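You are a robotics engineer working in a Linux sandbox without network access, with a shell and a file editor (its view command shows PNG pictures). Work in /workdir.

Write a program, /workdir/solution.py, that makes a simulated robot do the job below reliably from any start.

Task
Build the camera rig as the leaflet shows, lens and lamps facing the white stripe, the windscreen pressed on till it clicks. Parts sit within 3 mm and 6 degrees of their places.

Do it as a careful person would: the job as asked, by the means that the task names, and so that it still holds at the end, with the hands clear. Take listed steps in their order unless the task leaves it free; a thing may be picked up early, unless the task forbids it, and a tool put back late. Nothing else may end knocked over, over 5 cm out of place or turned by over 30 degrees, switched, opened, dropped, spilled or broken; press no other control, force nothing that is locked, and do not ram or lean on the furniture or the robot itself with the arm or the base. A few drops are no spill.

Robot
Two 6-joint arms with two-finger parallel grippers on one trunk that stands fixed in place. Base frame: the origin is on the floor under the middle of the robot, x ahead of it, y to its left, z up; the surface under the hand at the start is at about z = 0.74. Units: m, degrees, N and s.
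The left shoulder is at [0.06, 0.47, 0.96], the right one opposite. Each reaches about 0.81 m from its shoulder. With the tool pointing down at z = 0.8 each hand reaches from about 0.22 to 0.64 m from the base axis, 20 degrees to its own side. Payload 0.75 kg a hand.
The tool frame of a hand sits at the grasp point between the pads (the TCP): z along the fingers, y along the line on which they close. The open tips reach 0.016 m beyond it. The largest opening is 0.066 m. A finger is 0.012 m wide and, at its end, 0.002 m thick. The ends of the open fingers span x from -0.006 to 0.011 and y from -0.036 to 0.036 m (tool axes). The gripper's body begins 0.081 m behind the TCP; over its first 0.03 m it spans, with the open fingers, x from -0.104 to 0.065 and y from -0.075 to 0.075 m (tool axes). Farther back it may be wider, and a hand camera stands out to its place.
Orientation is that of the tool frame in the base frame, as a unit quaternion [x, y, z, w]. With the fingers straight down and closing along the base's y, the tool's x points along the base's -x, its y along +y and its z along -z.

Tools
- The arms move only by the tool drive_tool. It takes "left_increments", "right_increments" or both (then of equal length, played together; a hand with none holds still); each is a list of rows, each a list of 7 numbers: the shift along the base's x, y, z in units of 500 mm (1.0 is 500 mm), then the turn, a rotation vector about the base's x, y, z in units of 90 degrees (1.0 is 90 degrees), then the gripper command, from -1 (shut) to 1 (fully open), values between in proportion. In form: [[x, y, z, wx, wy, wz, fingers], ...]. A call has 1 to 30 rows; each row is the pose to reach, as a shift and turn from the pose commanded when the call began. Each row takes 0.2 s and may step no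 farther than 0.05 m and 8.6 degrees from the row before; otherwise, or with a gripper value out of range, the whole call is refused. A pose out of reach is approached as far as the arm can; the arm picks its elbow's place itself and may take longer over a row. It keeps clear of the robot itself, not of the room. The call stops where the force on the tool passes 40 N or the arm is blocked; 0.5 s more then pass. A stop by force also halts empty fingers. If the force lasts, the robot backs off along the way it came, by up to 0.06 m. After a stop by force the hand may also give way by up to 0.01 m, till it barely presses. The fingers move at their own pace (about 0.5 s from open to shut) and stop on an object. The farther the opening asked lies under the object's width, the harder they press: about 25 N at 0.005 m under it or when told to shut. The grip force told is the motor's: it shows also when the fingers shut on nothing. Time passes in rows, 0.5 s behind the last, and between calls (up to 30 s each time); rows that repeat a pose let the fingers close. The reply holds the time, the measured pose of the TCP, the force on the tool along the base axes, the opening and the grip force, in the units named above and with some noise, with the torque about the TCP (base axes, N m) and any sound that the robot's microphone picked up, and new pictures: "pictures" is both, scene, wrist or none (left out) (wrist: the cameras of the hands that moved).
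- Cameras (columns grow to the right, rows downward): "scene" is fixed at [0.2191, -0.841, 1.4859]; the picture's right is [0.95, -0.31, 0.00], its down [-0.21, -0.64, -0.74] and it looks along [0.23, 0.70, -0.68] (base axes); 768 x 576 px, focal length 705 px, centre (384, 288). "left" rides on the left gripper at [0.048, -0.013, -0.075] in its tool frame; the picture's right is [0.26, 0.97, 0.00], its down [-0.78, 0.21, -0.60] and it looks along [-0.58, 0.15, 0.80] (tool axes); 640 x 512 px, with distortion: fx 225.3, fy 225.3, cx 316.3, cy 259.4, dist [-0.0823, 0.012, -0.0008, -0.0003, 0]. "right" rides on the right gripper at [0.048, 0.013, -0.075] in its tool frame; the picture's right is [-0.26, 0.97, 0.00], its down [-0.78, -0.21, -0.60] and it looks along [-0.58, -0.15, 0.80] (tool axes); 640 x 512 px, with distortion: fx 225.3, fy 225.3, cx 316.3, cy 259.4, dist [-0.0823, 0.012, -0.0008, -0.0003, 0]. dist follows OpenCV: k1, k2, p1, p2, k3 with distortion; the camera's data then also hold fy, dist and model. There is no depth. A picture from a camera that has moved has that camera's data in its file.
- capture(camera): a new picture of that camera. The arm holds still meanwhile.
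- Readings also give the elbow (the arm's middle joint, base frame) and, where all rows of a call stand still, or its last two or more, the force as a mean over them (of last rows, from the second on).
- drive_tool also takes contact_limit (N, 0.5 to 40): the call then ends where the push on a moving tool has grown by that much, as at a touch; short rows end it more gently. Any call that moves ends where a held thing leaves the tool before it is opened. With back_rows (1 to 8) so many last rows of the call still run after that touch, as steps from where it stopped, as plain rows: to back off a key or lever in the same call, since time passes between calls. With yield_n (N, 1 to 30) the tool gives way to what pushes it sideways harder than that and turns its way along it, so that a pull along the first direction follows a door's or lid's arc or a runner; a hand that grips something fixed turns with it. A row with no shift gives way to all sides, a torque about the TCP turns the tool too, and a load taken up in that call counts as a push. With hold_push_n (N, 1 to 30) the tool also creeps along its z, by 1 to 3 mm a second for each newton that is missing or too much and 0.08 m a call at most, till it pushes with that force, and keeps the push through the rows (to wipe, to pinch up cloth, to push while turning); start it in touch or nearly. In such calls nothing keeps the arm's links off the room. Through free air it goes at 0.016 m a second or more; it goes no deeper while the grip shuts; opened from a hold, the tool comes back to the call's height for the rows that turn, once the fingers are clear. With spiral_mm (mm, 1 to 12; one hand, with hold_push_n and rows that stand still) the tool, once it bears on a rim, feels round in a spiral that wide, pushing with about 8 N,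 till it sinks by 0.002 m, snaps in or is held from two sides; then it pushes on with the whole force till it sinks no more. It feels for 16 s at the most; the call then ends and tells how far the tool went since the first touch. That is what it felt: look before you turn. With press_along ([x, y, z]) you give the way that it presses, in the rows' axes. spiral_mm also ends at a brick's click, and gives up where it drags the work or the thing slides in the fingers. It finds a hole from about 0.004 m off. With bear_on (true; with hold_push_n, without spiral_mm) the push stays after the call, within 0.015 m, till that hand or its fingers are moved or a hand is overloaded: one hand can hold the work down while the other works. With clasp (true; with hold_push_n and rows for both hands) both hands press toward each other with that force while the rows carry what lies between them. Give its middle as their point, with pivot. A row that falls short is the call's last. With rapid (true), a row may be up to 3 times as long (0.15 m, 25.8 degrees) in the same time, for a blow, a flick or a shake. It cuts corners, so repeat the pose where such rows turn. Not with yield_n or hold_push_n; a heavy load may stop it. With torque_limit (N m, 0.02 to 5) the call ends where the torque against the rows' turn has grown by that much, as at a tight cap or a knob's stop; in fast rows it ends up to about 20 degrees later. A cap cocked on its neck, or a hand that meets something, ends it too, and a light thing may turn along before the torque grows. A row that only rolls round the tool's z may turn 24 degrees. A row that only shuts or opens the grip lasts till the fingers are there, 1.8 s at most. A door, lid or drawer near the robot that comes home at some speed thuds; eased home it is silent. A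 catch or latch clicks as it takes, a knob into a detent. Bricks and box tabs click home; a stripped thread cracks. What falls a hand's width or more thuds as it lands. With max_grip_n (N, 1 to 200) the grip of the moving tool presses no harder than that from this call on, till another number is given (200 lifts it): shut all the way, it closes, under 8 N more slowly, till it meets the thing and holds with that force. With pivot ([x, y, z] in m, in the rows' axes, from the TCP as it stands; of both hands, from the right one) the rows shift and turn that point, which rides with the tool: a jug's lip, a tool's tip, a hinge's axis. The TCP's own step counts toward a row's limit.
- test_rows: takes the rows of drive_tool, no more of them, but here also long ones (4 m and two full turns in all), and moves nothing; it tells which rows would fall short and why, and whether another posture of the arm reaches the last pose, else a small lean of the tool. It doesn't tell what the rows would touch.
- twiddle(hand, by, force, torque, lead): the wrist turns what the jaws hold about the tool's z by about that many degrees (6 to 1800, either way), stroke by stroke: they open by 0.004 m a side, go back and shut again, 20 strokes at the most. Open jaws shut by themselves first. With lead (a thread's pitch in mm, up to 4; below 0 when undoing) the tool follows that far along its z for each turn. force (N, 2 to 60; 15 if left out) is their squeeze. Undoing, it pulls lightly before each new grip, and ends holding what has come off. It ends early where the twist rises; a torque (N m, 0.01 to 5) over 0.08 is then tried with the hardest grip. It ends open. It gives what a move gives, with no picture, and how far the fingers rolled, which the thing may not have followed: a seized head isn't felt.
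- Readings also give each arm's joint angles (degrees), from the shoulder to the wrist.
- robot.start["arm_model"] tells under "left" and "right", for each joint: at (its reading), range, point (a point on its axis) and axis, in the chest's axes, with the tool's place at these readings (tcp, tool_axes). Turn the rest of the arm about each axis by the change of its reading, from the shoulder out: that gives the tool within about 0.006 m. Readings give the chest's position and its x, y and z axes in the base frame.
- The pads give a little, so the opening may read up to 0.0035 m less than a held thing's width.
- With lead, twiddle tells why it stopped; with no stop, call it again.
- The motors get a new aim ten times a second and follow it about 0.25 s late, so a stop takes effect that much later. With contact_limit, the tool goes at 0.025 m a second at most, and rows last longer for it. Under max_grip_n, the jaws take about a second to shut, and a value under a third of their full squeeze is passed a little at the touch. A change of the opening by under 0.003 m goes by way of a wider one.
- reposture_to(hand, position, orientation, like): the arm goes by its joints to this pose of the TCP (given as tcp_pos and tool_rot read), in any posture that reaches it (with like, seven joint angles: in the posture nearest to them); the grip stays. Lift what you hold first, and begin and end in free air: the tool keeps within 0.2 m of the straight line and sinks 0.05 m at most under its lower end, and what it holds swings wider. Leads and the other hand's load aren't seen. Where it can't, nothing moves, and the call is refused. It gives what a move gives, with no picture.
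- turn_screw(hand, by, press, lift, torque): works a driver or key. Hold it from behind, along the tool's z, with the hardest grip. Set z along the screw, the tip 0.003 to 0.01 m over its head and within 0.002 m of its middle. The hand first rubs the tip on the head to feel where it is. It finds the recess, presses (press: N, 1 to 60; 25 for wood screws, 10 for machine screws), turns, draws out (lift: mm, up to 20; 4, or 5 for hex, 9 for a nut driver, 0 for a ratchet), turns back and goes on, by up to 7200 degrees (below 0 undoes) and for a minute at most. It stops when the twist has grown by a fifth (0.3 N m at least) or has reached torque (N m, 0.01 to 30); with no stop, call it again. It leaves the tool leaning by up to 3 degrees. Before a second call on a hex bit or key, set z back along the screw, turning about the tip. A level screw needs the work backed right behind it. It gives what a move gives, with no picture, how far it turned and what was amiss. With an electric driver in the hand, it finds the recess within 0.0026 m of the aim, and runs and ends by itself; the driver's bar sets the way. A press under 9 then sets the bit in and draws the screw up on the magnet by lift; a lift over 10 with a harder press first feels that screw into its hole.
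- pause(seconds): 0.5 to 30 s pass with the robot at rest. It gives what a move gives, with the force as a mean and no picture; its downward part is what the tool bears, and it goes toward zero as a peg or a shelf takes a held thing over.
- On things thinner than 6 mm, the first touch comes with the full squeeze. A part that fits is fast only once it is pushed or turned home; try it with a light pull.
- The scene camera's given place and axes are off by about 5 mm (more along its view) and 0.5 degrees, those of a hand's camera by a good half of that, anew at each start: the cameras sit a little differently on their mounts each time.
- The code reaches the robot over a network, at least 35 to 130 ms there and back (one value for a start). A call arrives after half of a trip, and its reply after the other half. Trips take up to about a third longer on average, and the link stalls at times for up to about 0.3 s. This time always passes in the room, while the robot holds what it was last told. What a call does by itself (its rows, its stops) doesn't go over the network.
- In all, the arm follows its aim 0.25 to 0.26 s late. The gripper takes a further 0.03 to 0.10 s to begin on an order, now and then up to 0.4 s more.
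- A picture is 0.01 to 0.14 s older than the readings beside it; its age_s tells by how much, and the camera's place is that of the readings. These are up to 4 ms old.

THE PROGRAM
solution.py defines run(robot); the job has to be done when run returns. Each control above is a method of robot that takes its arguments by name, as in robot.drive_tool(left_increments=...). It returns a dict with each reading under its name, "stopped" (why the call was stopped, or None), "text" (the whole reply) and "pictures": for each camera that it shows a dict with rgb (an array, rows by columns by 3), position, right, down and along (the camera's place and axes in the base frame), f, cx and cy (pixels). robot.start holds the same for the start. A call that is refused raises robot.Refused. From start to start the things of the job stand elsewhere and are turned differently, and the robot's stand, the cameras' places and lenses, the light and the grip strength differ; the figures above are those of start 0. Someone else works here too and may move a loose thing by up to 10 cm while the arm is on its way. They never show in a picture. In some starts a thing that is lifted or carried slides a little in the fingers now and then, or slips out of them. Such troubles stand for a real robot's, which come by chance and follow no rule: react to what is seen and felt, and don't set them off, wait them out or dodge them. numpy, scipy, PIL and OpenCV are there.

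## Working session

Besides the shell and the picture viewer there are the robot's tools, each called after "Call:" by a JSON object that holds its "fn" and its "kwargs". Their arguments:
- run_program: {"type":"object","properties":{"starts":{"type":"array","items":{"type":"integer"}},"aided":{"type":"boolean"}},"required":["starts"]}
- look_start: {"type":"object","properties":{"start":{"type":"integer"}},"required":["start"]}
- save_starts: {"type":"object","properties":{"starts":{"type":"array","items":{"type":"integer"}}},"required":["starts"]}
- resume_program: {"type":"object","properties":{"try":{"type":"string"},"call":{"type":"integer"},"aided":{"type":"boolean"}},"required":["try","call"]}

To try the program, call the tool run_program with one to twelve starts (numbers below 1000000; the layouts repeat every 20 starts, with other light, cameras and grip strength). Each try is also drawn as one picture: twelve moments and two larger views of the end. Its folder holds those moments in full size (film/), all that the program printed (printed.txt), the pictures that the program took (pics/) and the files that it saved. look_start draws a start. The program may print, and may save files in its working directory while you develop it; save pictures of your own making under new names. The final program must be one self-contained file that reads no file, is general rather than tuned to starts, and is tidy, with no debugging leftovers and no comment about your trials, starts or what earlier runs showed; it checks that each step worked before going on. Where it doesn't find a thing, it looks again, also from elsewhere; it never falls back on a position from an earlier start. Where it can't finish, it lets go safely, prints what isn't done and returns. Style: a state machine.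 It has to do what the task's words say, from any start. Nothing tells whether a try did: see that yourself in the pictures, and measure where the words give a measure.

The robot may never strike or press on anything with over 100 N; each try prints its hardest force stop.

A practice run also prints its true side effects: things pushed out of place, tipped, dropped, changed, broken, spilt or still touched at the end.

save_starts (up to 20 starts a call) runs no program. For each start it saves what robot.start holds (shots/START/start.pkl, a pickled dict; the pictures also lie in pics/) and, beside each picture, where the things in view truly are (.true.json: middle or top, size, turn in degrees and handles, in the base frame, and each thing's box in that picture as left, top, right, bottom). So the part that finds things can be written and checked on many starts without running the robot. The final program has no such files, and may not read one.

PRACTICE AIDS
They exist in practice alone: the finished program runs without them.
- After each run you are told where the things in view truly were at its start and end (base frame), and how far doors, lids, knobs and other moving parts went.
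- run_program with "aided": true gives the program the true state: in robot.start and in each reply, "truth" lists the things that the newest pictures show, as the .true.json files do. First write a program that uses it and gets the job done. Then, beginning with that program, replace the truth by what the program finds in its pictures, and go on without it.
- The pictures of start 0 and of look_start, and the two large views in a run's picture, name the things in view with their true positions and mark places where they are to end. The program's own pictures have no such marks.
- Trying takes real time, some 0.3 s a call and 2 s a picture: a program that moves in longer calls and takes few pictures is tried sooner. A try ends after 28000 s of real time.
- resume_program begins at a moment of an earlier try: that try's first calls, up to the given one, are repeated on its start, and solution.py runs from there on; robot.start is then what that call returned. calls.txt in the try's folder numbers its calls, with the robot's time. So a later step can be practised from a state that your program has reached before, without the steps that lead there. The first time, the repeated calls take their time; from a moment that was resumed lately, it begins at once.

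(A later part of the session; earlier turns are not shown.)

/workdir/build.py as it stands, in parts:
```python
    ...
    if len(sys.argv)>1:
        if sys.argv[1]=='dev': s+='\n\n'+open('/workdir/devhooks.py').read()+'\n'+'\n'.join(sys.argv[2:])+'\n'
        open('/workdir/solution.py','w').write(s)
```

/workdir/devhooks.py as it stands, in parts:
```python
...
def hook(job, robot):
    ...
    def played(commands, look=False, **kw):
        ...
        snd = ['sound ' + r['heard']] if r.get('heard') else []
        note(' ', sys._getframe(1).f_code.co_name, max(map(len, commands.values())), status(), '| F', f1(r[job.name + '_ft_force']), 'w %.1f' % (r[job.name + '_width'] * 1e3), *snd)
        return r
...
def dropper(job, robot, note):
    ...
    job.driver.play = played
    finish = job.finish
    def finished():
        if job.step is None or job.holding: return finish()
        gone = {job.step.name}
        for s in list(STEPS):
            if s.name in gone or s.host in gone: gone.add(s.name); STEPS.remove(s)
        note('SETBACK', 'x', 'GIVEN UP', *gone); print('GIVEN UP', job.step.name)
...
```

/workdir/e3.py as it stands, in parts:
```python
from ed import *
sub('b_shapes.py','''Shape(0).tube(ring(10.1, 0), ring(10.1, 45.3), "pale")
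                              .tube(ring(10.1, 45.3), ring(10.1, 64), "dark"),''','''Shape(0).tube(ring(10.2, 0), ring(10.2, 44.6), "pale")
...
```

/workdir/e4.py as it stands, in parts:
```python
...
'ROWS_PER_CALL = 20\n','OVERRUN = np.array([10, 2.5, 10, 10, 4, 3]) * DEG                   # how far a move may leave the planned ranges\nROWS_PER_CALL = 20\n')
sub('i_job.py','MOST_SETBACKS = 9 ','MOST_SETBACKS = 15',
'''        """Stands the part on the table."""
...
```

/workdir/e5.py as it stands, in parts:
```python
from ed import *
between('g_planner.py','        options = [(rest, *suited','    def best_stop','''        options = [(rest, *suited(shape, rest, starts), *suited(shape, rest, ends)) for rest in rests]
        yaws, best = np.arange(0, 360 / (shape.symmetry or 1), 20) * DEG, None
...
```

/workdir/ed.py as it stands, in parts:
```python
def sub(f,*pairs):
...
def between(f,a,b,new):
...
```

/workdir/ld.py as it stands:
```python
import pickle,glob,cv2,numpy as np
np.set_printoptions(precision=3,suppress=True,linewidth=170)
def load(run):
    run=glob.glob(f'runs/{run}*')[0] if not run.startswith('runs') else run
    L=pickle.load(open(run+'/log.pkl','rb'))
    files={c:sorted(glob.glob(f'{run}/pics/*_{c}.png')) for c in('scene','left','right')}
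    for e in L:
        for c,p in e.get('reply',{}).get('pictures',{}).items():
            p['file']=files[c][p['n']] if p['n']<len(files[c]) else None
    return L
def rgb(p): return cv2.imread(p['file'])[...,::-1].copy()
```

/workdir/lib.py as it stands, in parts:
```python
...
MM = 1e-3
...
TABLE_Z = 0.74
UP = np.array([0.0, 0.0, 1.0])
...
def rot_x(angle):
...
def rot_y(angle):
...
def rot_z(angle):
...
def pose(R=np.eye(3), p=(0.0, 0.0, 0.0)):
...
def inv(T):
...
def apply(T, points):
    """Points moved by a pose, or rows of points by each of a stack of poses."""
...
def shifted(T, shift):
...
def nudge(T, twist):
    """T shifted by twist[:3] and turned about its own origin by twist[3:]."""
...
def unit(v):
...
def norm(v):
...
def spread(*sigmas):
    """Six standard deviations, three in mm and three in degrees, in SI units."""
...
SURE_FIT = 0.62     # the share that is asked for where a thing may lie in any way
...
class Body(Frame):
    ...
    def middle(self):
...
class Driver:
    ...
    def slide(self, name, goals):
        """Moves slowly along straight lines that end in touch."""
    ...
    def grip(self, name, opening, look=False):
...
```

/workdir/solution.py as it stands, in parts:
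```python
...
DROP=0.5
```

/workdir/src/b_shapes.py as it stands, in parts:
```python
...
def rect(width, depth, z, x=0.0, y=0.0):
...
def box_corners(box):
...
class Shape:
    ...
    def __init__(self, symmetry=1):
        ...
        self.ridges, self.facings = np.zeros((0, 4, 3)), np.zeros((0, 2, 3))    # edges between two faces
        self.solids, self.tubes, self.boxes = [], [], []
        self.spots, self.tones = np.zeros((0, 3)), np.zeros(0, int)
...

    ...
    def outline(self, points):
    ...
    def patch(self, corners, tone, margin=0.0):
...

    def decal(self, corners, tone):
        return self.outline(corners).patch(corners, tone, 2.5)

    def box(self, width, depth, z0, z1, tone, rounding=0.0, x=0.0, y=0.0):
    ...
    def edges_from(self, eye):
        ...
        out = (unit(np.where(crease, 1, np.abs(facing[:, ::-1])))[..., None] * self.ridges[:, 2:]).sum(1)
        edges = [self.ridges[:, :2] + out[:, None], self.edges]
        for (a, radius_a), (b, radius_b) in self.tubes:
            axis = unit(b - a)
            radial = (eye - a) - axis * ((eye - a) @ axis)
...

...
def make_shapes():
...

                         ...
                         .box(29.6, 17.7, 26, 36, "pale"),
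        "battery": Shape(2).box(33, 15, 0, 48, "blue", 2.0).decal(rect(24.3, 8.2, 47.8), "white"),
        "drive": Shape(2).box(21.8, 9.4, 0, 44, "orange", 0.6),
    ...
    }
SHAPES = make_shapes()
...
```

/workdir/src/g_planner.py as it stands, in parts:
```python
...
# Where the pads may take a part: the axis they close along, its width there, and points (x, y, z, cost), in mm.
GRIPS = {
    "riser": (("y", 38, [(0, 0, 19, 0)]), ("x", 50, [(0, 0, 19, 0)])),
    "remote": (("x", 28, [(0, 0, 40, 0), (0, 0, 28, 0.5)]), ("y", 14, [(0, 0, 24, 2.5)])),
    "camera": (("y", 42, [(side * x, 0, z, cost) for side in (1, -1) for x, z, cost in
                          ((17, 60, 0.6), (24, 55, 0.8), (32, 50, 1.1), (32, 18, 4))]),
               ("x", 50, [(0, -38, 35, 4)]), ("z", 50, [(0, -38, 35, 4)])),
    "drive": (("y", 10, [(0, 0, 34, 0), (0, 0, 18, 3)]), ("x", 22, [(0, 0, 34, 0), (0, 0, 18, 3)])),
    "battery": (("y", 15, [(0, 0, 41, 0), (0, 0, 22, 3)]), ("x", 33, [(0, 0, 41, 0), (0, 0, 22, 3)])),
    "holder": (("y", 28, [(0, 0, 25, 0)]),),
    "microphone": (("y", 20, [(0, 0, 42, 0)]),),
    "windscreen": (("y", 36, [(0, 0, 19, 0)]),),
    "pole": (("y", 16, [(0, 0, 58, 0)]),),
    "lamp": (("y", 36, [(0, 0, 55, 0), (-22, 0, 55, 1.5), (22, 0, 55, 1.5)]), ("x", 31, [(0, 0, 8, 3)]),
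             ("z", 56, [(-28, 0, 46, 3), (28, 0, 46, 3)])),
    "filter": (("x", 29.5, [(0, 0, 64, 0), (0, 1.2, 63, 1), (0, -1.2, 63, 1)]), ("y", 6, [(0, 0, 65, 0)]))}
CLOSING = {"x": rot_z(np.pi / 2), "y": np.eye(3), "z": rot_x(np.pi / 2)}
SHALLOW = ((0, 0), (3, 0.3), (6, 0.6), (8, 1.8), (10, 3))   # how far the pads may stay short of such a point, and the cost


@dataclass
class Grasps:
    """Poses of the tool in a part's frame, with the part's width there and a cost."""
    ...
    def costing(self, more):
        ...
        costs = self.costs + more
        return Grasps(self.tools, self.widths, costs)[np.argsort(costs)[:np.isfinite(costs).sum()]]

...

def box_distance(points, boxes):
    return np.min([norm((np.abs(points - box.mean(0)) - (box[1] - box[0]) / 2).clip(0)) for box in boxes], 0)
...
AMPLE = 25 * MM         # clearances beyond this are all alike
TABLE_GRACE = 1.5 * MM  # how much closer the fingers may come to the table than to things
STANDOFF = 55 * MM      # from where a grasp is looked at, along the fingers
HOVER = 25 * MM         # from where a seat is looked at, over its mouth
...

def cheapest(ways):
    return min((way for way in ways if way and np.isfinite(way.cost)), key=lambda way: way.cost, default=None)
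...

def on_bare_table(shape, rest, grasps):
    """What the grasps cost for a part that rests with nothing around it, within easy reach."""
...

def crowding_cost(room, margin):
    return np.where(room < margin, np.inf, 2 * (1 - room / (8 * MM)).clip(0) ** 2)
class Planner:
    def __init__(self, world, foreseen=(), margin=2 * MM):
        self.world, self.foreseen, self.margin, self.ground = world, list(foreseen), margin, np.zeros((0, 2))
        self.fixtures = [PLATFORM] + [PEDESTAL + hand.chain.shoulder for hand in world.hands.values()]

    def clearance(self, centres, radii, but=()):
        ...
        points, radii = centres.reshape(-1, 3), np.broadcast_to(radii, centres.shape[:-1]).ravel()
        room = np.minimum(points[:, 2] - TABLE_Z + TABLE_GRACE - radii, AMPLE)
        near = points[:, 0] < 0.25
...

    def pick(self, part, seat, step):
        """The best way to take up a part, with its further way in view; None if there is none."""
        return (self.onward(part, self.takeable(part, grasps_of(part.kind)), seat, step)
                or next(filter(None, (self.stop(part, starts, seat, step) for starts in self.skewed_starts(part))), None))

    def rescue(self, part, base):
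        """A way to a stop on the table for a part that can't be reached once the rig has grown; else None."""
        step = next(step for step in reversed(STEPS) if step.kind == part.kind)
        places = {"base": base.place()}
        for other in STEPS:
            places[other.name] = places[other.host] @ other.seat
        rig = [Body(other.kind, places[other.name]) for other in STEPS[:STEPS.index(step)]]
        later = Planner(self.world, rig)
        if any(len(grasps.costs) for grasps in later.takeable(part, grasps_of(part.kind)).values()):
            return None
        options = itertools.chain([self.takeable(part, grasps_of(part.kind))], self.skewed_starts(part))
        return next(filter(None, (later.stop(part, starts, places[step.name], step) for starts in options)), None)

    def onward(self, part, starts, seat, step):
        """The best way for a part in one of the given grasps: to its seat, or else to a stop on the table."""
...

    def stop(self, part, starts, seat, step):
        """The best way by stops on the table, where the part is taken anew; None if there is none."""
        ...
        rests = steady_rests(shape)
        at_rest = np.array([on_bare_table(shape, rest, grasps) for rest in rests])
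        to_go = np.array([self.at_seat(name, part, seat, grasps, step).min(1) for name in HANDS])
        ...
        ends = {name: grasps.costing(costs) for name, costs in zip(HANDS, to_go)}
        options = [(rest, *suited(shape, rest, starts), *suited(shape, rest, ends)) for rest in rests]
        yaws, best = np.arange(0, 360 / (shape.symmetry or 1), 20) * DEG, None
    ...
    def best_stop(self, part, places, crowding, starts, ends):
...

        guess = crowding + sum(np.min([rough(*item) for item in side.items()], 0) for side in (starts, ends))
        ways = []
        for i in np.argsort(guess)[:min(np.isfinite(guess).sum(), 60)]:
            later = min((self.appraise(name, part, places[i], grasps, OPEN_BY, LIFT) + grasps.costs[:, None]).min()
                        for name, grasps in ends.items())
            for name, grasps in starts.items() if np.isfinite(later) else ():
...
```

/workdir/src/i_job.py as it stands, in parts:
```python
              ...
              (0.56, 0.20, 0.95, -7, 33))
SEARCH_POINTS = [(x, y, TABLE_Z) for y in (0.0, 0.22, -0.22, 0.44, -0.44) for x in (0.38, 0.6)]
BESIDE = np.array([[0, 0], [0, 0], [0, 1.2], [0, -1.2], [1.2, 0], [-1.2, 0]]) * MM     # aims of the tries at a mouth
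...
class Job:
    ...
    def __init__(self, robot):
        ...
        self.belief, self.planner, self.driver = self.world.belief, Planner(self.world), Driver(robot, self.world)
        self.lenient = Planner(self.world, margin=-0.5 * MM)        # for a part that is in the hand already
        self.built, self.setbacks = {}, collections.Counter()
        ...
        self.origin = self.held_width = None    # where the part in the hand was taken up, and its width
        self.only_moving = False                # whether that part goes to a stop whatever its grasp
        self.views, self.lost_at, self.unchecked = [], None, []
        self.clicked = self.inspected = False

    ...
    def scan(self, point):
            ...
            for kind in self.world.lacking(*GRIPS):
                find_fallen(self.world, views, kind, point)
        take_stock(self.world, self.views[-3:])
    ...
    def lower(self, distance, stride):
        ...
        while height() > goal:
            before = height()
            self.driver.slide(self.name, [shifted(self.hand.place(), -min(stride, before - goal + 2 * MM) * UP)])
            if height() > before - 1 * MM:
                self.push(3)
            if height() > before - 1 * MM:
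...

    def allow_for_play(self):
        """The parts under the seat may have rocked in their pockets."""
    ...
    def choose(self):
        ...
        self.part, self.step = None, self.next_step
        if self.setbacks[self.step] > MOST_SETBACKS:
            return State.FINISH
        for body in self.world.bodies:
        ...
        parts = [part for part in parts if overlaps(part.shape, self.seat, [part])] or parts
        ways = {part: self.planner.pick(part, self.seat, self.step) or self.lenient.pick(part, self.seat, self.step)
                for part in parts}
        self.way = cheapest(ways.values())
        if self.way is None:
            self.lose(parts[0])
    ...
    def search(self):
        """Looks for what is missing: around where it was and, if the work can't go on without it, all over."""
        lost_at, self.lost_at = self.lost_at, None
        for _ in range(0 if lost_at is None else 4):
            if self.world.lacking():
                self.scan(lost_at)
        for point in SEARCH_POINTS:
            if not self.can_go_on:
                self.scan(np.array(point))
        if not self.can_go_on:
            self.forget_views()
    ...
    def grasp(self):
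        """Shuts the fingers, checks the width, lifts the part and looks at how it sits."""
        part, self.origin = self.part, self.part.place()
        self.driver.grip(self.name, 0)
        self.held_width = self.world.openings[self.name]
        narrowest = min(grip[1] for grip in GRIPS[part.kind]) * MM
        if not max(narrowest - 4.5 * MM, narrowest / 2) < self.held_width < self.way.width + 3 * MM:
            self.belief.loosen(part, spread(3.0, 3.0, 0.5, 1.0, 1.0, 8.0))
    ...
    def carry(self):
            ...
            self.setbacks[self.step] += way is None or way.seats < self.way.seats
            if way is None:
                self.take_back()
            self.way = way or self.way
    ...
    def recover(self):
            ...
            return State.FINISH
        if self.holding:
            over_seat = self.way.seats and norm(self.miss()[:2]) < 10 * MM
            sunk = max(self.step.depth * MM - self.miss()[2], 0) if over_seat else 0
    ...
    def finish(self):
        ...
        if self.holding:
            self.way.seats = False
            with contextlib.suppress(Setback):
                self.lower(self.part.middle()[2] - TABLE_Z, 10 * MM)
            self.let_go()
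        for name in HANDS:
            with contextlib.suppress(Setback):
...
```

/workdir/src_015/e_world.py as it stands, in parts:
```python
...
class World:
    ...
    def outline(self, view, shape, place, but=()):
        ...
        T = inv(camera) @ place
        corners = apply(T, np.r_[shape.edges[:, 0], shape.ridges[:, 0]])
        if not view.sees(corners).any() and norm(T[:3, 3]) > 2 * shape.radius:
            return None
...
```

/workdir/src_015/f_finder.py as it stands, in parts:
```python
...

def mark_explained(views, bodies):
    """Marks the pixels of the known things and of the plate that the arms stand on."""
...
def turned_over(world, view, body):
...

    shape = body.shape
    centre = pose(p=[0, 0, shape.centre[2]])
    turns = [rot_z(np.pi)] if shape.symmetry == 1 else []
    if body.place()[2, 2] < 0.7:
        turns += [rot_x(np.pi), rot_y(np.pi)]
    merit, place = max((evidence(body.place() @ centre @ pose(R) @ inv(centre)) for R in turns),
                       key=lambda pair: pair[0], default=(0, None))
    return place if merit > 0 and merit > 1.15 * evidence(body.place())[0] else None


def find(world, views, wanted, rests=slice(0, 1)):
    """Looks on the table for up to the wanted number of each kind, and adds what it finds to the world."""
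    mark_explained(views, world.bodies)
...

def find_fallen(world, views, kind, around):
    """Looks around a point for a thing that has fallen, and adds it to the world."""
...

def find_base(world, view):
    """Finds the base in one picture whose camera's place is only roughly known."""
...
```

View /workdir/v/a.png

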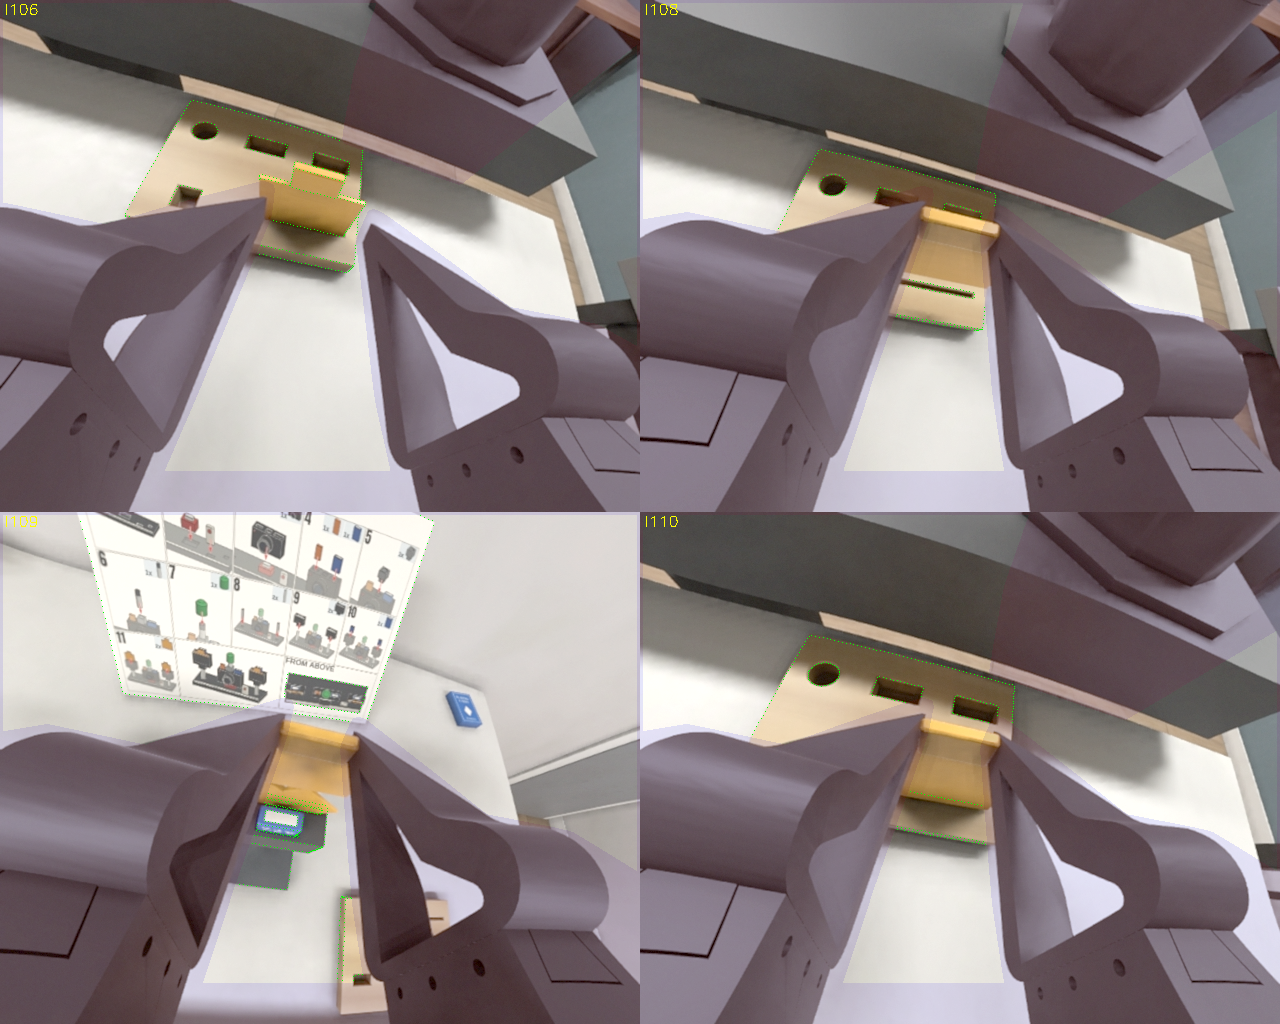

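```bash
cd /workdir && export OMP_NUM_THREADS=1 OPENBLAS_NUM_THREADS=1; python - <<'EOF'
from ld import load
L=load('016_start45')
for i in (250,251,256,257,258,259,265,266):
    r=L[i]['reply'];print(i,[(t['centre'],t['yaw'],t['tilt']) for t in r.get('truth',[]) if t['name']=='panel lamp' and t['centre'][1]>0])
for i in (253,254,262,263): 
    r=L[i]['reply'];print(i,r['left_width'],r['left_finger_force'],r['left_tcp_pos'],r['clock'],r.get('heard'))
print(L[254]['reply']['text'][:300])
EOF
python tr.py 016_start59 | tail -3 | cut -c1-400;python tr.py 016_start48 | tail -9 | cut -c1-300; ls /tmp/snap/016_start59 | wc -l; ls /tmp/snap/016_start48 | wc -l
```

```text
250 [([0.558, 0.297, 0.777], -35.0, 0)]
251 [([0.558, 0.297, 0.777], -35.0, 0)]
256 [([0.553, 0.295, 0.777], -35.0, 0)]
257 [([0.553, 0.295, 0.777], -35.0, 0)]
258 [([0.553, 0.295, 0.777], -35.0, 0)]
259 [([0.553, 0.295, 0.777], -35.0, 0)]
265 [([0.584, 0.339, 0.758], -38.0, 90)]
266 [([0.584, 0.339, 0.758], -38.0, 90)]
253 0.035 33.2 [0.56, 0.292, 0.8011] 525.0 None
254 0.0 24.2 [0.5589, 0.2915, 0.8445] 527.9 None
262 0.035 33.1 [0.5555, 0.2898, 0.7991] 549.4 None
263 0.0 23.0 [0.5554, 0.291, 0.8431] 552.2 None
clock: 527.9
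left_tcp_pos: [0.5589, 0.2915, 0.8445]
left_tool_rot: [0.291, 0.956, 0.012, 0.014]
left_ft_force: [3.5, -1.5, 0.3]
left_wrist_torque: [0.1, 0.1, 0.04]
left_width: 0.0
left_finger_force: 24.2
left_joint angles: [20.2, 41.2, 0.0, 68.6, -1.6, 68.7, -13.1]
left_elbow: [0.2901, 0.3855, 1.144
392 879 left filter filter right cost 19.0 stop lean 50>40 w 30 : r122=83 r123=72 r124=77 r125=76 r126=74
404 905 left filter filter right cost 18.4 stop lean 48>40 w 30 : r127=79 r128=70 r129=79 r130=81 r131=87
416 936 left filter filter left cost 6.2 seats lean 30>60 w 30 : l46=82 l47=71 l48=77 l49=78 l50=76 l51=75 PRESS432 l52=76 !![438 no way to take the part] SEARC438 l53=- l54=- l55=- !![442 no way to take the part] SEARC442 l56=- l57=- !![445 no way to take the part] SEARC445 l58=- l59=- !![448 no way to take the part] SEARC448 l60=- l61=- !![450 no way to take the part] SEARC450 l62=- l63=- !![452
499 1296 right battery battery left cost 2.6 seats lean 17>60 w 33 : l161=64 !![501 the part lies the other way round]
502 1305 right battery battery left cost 14.4 stop lean 10>10 w 33 : l162=94 l163=86 l164=90 l165=88 l166=93
514 1331 right battery battery left cost 4.3 seats lean 20>70 w 33 : l167=89 l168=85 l169=86 l170=83 l171=91 l172=87 PRESS526 l173=80
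533 1363 left filter filter left cost 1.1 seats lean 12>10 w 30 : l174=77 l175=76 l176=83 !![540 DROP] SEARC541 l177=- l178=- l179=-
545 1403 left filter filter right cost 17.0 stop lean 58>30 w 30 : r59=73 r60=79 r61=84 r62=84 r63=78
557 1435 left filter filter right cost 16.8 stop lean 57>30 w 30 : r64=78 r65=81 r66=85 r67=86 r68=78
568 1457 left filter filter right cost 17.4 stop lean 47>40 w 30 : r69=87 r70=83 r71=86 r72=86 r73=87
582 1498 left filter filter left cost 6.2 seats lean 30>60 w 30 : l180=82 l181=70 l182=75 l183=78 l184=79 l185=79 PRESS594 l186=74 !![600 no way to take the part] SEARC600 l187=- l188=-
602 1544 right filter filter left cost 3.0 seats lean 30>30 w 30 : l189=20 SEARC603 l190=- !![604 no way to take the part] SEARC604 l191=- l192=- !![606 no way to take the part] SEARC606 l193=- l194=- !![608 no way to take the part] SEARC608 l195=- l196=- !![610 no way to take the part] SEARC610 l19
0
269
```

```bash
cd /workdir && export OMP_NUM_THREADS=1 OPENBLAS_NUM_THREADS=1; cat > e6.py <<'EOF'
from ed import *
# decals seen at a graze, early-out
sub('b_shapes.py','self.solids, self.tubes, self.boxes = [], [], []','self.solids, self.tubes, self.boxes, self.decals = [], [], [], []',
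'''    def decal(self, corners, tone):
        return self.outline(corners).patch(corners, tone, 2.5)
''','''    def decal(self, corners, tone, steepness=0.0):
        """A patch on a top face; its edges count where the sight line is at least so steep."""
        self.decals.append((np.stack([corners, np.roll(corners, -1, 0)], 1) * MM, steepness))
        return self.patch(corners, tone, 2.5)
''','''self.edges]
        for (a''','''self.edges]
        edges += [rim for rim, steepness in self.decals if unit(eye - rim.mean((0, 1)))[2] > steepness]
        for (a''','decal(rect(24.3, 8.2, 47.8), "white")','decal(rect(24.3, 8.2, 47.8), "white", 0.45)')
sub('e_world.py','np.r_[shape.edges[:, 0], shape.ridges[:, 0]])\n        if not','np.r_[shape.edges[:, 0], shape.ridges[:, 0], shape.spots])\n        if not')
between('f_finder.py','    shape = body.shape\n    centre = pose(p=[0, 0','def find(world','''    shape = body.shape
    centre = pose(p=[0, 0, shape.centre[2]])
    turns = [rot_z(np.pi)] * (shape.symmetry == 1) + [rot_x(np.pi), rot_y(np.pi)] * int(body.place()[2, 2] < 0.7)
    present, offers = turns and evidence(body.place()), []
    for half_turn in (centre @ pose(R) @ inv(centre) for R in turns):
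        merit, place = evidence(present[1] @ half_turn)
        if merit > 1.15 * present[0] and merit > 1.15 * evidence(place @ half_turn)[0]:
            offers.append((merit, place))
    return max(offers, key=lambda offer: offer[0], default=(0, None))[1]


''')
between('f_finder.py','def find_fallen','def find_base','''def find_fallen(world, views, kind, around, mouths=()):
    """Looks around a point, and in mouths (seat, depth), for a thing that has fallen, and adds it to the world."""
    shape = SHAPES[kind]
    places = sum((askew(world, views, shape, *mouth) for mouth in mouths), anyhow(world, views, shape, around))
    offers = [(mean_share(world, views, shape, place), merit, place) for merit, place in places if merit > SURE_LIKENESS]
    for share, _, place in sorted(offers, key=lambda offer: -offer[0] ** 2 * offer[1]):
        if share > SURE_FIT and world.lacking(kind) and not overlaps(shape, place, world.of_kind(kind)):
            adopt(world, views, kind, place, spread(2.0, 3.0))


''')
sub('f_finder.py','def mark_explained','''def askew(world, views, shape, seat, depth):
    """The likeliest places of a shape that has stuck on its way into a seat."""
    rise = np.sqrt(world.rng.uniform(size=(2000, 1)))
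    twists = world.rng.normal(size=(len(rise), 6)) * spread(4.0, 4.0, 2.0, 14.0, 14.0, 10.0) * rise
    cloud = seat @ nudge(pose(p=shape.centre + rise * depth * UP), twists)
    return narrowed(world, views, shape, cloud[None], 0.3 * shape.radius, (1,) * 6)


def mark_explained''')
# planner
between('g_planner.py','def on_bare_table','def crowding_cost','')
sub('g_planner.py',"TABLE_GRACE = 1.5 * MM  # how much closer the fingers may come to the table than to things\n",'',
'''    def __init__(self, world, foreseen=(), margin=2 * MM):
        self.world, self.foreseen, self.margin, self.ground = world, list(foreseen), margin, np.zeros((0, 2))
''','''    """Keeps a margin from the things and from those foreseen; from the table that margin less a grace."""

    def __init__(self, world, foreseen=(), margin=2 * MM, grace=1.5 * MM):
        self.world, self.foreseen, self.margin, self.grace = world, list(foreseen), margin, grace
        self.ground = np.zeros((0, 2))
''','TABLE_Z + TABLE_GRACE','TABLE_Z + self.grace',
'on_bare_table(shape, rest, grasps) for','self.on_bare_table(shape, rest, grasps) for','*suited(','*self.suited(',
'''    def stop(self, part''','''    def on_bare_table(self, shape, rest, grasps):
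        """What the grasps cost for a part that rests with nothing around it, within easy reach."""
        tools = turned_alike(shape, rest) @ grasps.tools[:, None]
        centres, radii = hand_spheres(grasps.widths + OPEN_BY)
        room = ((centres[:, None] @ tools[..., 2, :3, None])[..., 0] - radii).min(2) + tools[..., 2, 3]
        return (lean_cost(tools) + crowding_cost(room + self.grace, self.margin)).min(1) + 0.5 * (rest[2, 2] < 0.7)

    def suited(self, shape, rest, offers):
        """The least cost for a part that rests in a given way, and each hand's best grasps for that."""
        least, best = np.inf, {}
        for name, grasps in offers.items():
            costs = grasps.costs + self.on_bare_table(shape, rest, grasps)
            if np.isfinite(costs).any():
                least, best[name] = min(least, costs.min()), grasps[cheapest_first(costs)[:60]]
        return least, best

    def stop(self, part''',
'[np.argsort(costs)[:np.isfinite(costs).sum()]]','[cheapest_first(costs)]',
'np.argsort(guess)[:min(np.isfinite(guess).sum(), 60)]','cheapest_first(guess)[:60]',
'def box_distance','''def cheapest_first(costs):
    """The indices of the finite costs, in their order."""
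    return np.argsort(costs)[:np.isfinite(costs).sum()]


def box_distance''')
between('g_planner.py','    def pick(self','    def rescue','''    def pick(self, part, seat, step):
        """The best way to take up a part, with its further way in view; None if there is none."""
        stops = (self.stop(part, starts, seat, step) for starts in self.skewed_starts(part))
        return self.onward(part, self.takeable(part, grasps_of(part.kind)), seat, step) or first(stops)

    def shift(self, part):
        """A way to let a part that can't be laid down properly tip over on a free spot; None if there is none."""
        spots, crowding = self.free_spots(part)
        attitude = pose(part.place()[:3, :3], -part.place()[:3, :3] @ part.shape.centre)
        lowest = apply(attitude, box_corners(np.array(part.shape.bounds)))[:, 2].min()
        rng = self.world.rng
        some, rise = rng.integers(len(spots), size=1000), rng.uniform(1 * MM, 25 * MM, 1000)
        places = pose(rot_z(rng.uniform(0, 2 * np.pi, 1000)), spots[some] + np.outer(rise - lowest, UP)) @ attitude
        options = itertools.chain([self.takeable(part, grasps_of(part.kind))], self.skewed_starts(part))
        options = ({name: grasps[:60] for name, grasps in starts.items() if len(grasps.costs)} for starts in options)
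        return first(self.best_stop(part, places, 3 * crowding[some] + 100 * rise, starts, {})
                     for starts in options if starts)

''')
sub('g_planner.py','return next(filter(None, (later.stop(part, starts, places[step.name], step) for starts in options)), None)','return first(later.stop(part, starts, places[step.name], step) for starts in options)',
'def cheapest(ways)','''def first(ways):
    return next(filter(None, ways), None)


def cheapest(ways)''','for side in (starts, ends))','for side in (starts, ends) if side)',
'''            later = min((self.appraise(name, part, places[i], grasps, OPEN_BY, LIFT) + grasps.costs[:, None]).min()
                        for name, grasps in ends.items())''','''            later = min(((self.appraise(name, part, places[i], grasps, OPEN_BY, LIFT) + grasps.costs[:, None]).min()
                         for name, grasps in ends.items()), default=10 * STOP_COST)''')
between('g_planner.py','GRIPS = {','CLOSING =','''GRIPS = {
    "riser": (("y", 38, [(0, 0, 19, 0)]), ("x", 50, [(0, 0, 19, 0)]), ("z", 36, [(0, 0, 18, 4)])),
    "remote": (("x", 28, [(0, 0, 40, 0), (0, 0, 28, 0.5), (0, 0, 12, 4)]), ("y", 14, [(0, 0, 24, 2.5), (0, 0, 10, 4)]),
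               ("z", 56, [(0, 0, 28, 5)])),
    "camera": (("y", 42, [(side * x, 0, z, cost) for side in (1, -1) for x, z, cost in
                          ((17, 60, 0.6), (24, 55, 0.8), (32, 50, 1.1), (32, 18, 4), (46, 33, 5))]),
               ("x", 50, [(0, -38, 35, 4)]), ("z", 50, [(0, -38, 35, 4)])),
    "drive": (("y", 10, [(0, 0, 34, 0), (0, 0, 12, 3)]), ("x", 22, [(0, 0, 34, 0), (0, 0, 12, 3)]),
              ("z", 44, [(0, 0, 22, 4)])),
    "battery": (("y", 15, [(0, 0, 41, 0), (0, 0, 24, 3), (0, 0, 9, 4)]),
                ("x", 33, [(0, 0, 41, 0), (0, 0, 24, 3), (0, 0, 9, 4)]), ("z", 48, [(0, 0, 24, 4)])),
    "holder": (("y", 28, [(0, 0, 25, 0)]), ("y", 18, [(0, 0, 6, 4)])),
    "microphone": (("y", 20, [(0, 0, 42, 0), (0, 0, 55, 2), (0, 0, 26, 3), (0, 0, 9, 4)]),),
    "windscreen": (("y", 36, [(0, 0, 19, 0)]),),
    "pole": (("y", 16, [(0, 0, 58, 0), (0, 0, 75, 2), (0, 0, 36, 2), (0, 0, 12, 4)]),),
    "lamp": (("y", 36, [(0, 0, 55, 0), (-22, 0, 55, 1.5), (22, 0, 55, 1.5), (-28, 0, 32, 3), (28, 0, 32, 3)]),
             ("x", 31, [(0, 0, 8, 3)]), ("y", 31, [(0, 0, 6, 4)]), ("z", 56, [(-28, 0, 46, 3), (28, 0, 46, 3)])),
    "filter": (("x", 29.5, [(0, 0, 64, 0), (0, 1.2, 63, 1), (0, -1.2, 63, 1)]), ("y", 6, [(0, 0, 65, 0)]),
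               ("y", 3, [(x, 0, z, 4) for x, z in ((-27, 46), (27, 46), (-27, 8), (27, 8), (0, 8))]),
               ("z", 54, [(x, y, 27, 4) for x in (-26, 26) for y in (-1.5, 1.5)]))}
''')
# job
sub('i_job.py','margin=-0.5 * MM)        # for a part that is in the hand already','margin=-0.5 * MM, grace=3 * MM)',
'''        self.only_moving = False                # whether that part goes to a stop whatever its grasp
''','''        self.only_moving = False                # whether that part goes to a stop whatever its grasp
        self.stumbles = 0                       # setbacks since it was taken up
''',
'''                find_fallen(self.world, views, kind, point)''','''                mouths = [(self.built[step.host].place() @ step.seat, step.depth * MM) for step in STEPS
                          if step.kind == kind and step.host in self.built and step.name not in self.built]
                find_fallen(self.world, views, kind, point, mouths)''',
'''            before = height()
            self.driver.slide(self.name, [shifted(self.hand.place(), -min(stride, before - goal + 2 * MM) * UP)])
            if height() > before - 1 * MM:
''','''            before, way = height(), min(stride, height() - goal + 2 * MM)
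            self.driver.slide(self.name, [shifted(self.hand.place(), -way * UP)])
            if height() > max(goal, before - max(way / 2, 1 * MM)):
''',
'''    def allow_for_play''','''    def put_down(self):
        """Lowers the part onto whatever is under it, and lets go."""
        self.way.seats = False
        with contextlib.suppress(Setback):
            self.lower(self.part.middle()[2] - TABLE_Z, 10 * MM)
        self.let_go()

    def allow_for_play''',
'''            self.way.seats = False
            with contextlib.suppress(Setback):
                self.lower(self.part.middle()[2] - TABLE_Z, 10 * MM)
            self.let_go()
        for''','''            self.put_down()
        for''',
'''        ways = {part: self.planner.pick(part, self.seat, self.step) or self.lenient.pick(part, self.seat, self.step)
                for part in parts}
        self.way = cheapest(ways.values())
''','''        ways = {part: self.planner.pick(part, self.seat, self.step) or self.lenient.pick(part, self.seat, self.step)
                or self.planner.shift(part) or self.lenient.shift(part) for part in parts}
        self.way = cheapest(ways.values())
''',
'''        """Looks for what is missing: around where it was and, if the work can't go on without it, all over."""
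        lost_at, self.lost_at = self.lost_at, None
        for _ in range(0 if lost_at is None else 4):
            if self.world.lacking():
                self.scan(lost_at)
        for point in SEARCH_POINTS:
            if not self.can_go_on:
                self.scan(np.array(point))
''','''        """Looks for what is missing: around where it was, then all over."""
        points = SEARCH_POINTS
        if self.lost_at is not None:
            points = [self.lost_at] * 4 + list(points[np.argsort(norm(points - self.lost_at))])
        self.lost_at = None
        for point in points:
            if self.world.lacking("base", "leaflet", *GRIPS):
                self.scan(point)
''','SEARCH_POINTS = [(x, y, TABLE_Z) for y in (0.0, 0.22, -0.22, 0.44, -0.44) for x in (0.38, 0.6)]','SEARCH_POINTS = np.array([(x, y, TABLE_Z) for y in (0.0, 0.22, -0.22, 0.44, -0.44) for x in (0.33, 0.6)])',
'''        part, self.origin = self.part, self.part.place()
''','''        part, self.origin, self.stumbles = self.part, self.part.place(), 0
''',
'''        narrowest = min(grip[1] for grip in GRIPS[part.kind]) * MM
        if not max(narrowest - 4.5 * MM, narrowest / 2) < self.held_width < self.way.width + 3 * MM:''','''        narrowest = min(grip[1] for grip in GRIPS[part.kind]) * MM
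        if not max(narrowest - 4.5 * MM, narrowest / 4) < self.held_width < self.way.width + 3 * MM:''',
'''            if way is None:
                self.take_back()''','''            if way is None and self.way.seats:
                self.take_back()''',
'''        if self.holding:
            over_seat''','''        self.stumbles += 1
        if self.holding and self.stumbles > 6:
            self.put_down()
        if self.holding:
            over_seat''','''            if self.setbacks[self.step] > MOST_SETBACKS:
                self.take_back()''','''            if self.stumbles > 3 or self.setbacks[self.step] > MOST_SETBACKS:
                self.take_back()''')
s=open('devhooks.py').read()
s=s.replace("for s in list(STEPS):\n            if s.name in gone or s.host in gone: gone.add(s.name); STEPS.remove(s)","for s in STEPS:\n            if s.name in gone or s.host in gone: gone.add(s.name); skipped.add(s.name)\n        STOCK[job.step.kind] -= bool(job.world.lacking(job.step.kind))")
s=s.replace("    finish = job.finish\n","    finish = job.finish; skipped = set()\n    Job.next_step = property(lambda self: next((s for s in STEPS if s.name not in self.built and s.name not in skipped), None))\n")
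s=s.replace("sys._getframe(1).f_code.co_name, max","sys._getframe(2 if DROP else 1).f_code.co_name, max")
open('devhooks.py','w').write(s)
EOF
python e6.py && python build.py; ls /tmp/snap/*/ | wc -l; ps aux | grep rp.py | head -3
```

```text
858
agent     6053  0.0  0.0   4320  2684 ?        S    21:04   0:00 grep rp.py
```

```bash
cd /workdir && ls && wc -l src/* && ps aux | grep -c "rp.py" && ls /tmp/snap/
```

```text
after.sh
build.py
camT.pkl
devhooks.py
devlog.py
dims.py
e1.py
e2.py
e3.py
e4.py
e5.py
e6.py
ed.py
exp1.py
exp2.py
exp3.py
exp4.py
exp_common.py
fing.py
fit0.py
fit1.pkl
fit1.py
fit2.py
j1.py
j2.py
j3.py
jc.py
js.py
jt.py
k1.py
kin.py
ld.py
lib.py
mont.py
mv.py
o1.py
o2.py
p1.py
p2.py
p3.py
p4.py
pics
rp.py
runs
s1.py
shapes0.py
shots
smoke.py
solution.py
src
src_014b
src_015
start0
sv.py
sv2.py
sv3.py
t1.py
t10.py
t11.py
t2.py
t3.py
t4.py
t5.py
t6.py
t7.py
t8.py
t9.py
tones.pkl
tr.py
tv.py
u1.py
u2.py
u3.py
u4.py
u5.py
v
vis0.py
   189 src/a_geometry.py
   305 src/b_shapes.py
   208 src/c_view.py
   175 src/d_belief.py
   177 src/e_world.py
   329 src/f_finder.py
   424 src/g_planner.py
   158 src/h_arms.py
   560 src/i_job.py
  2525 total
2
016_start45
016_start48
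016_start50
016_start53
016_start59
```

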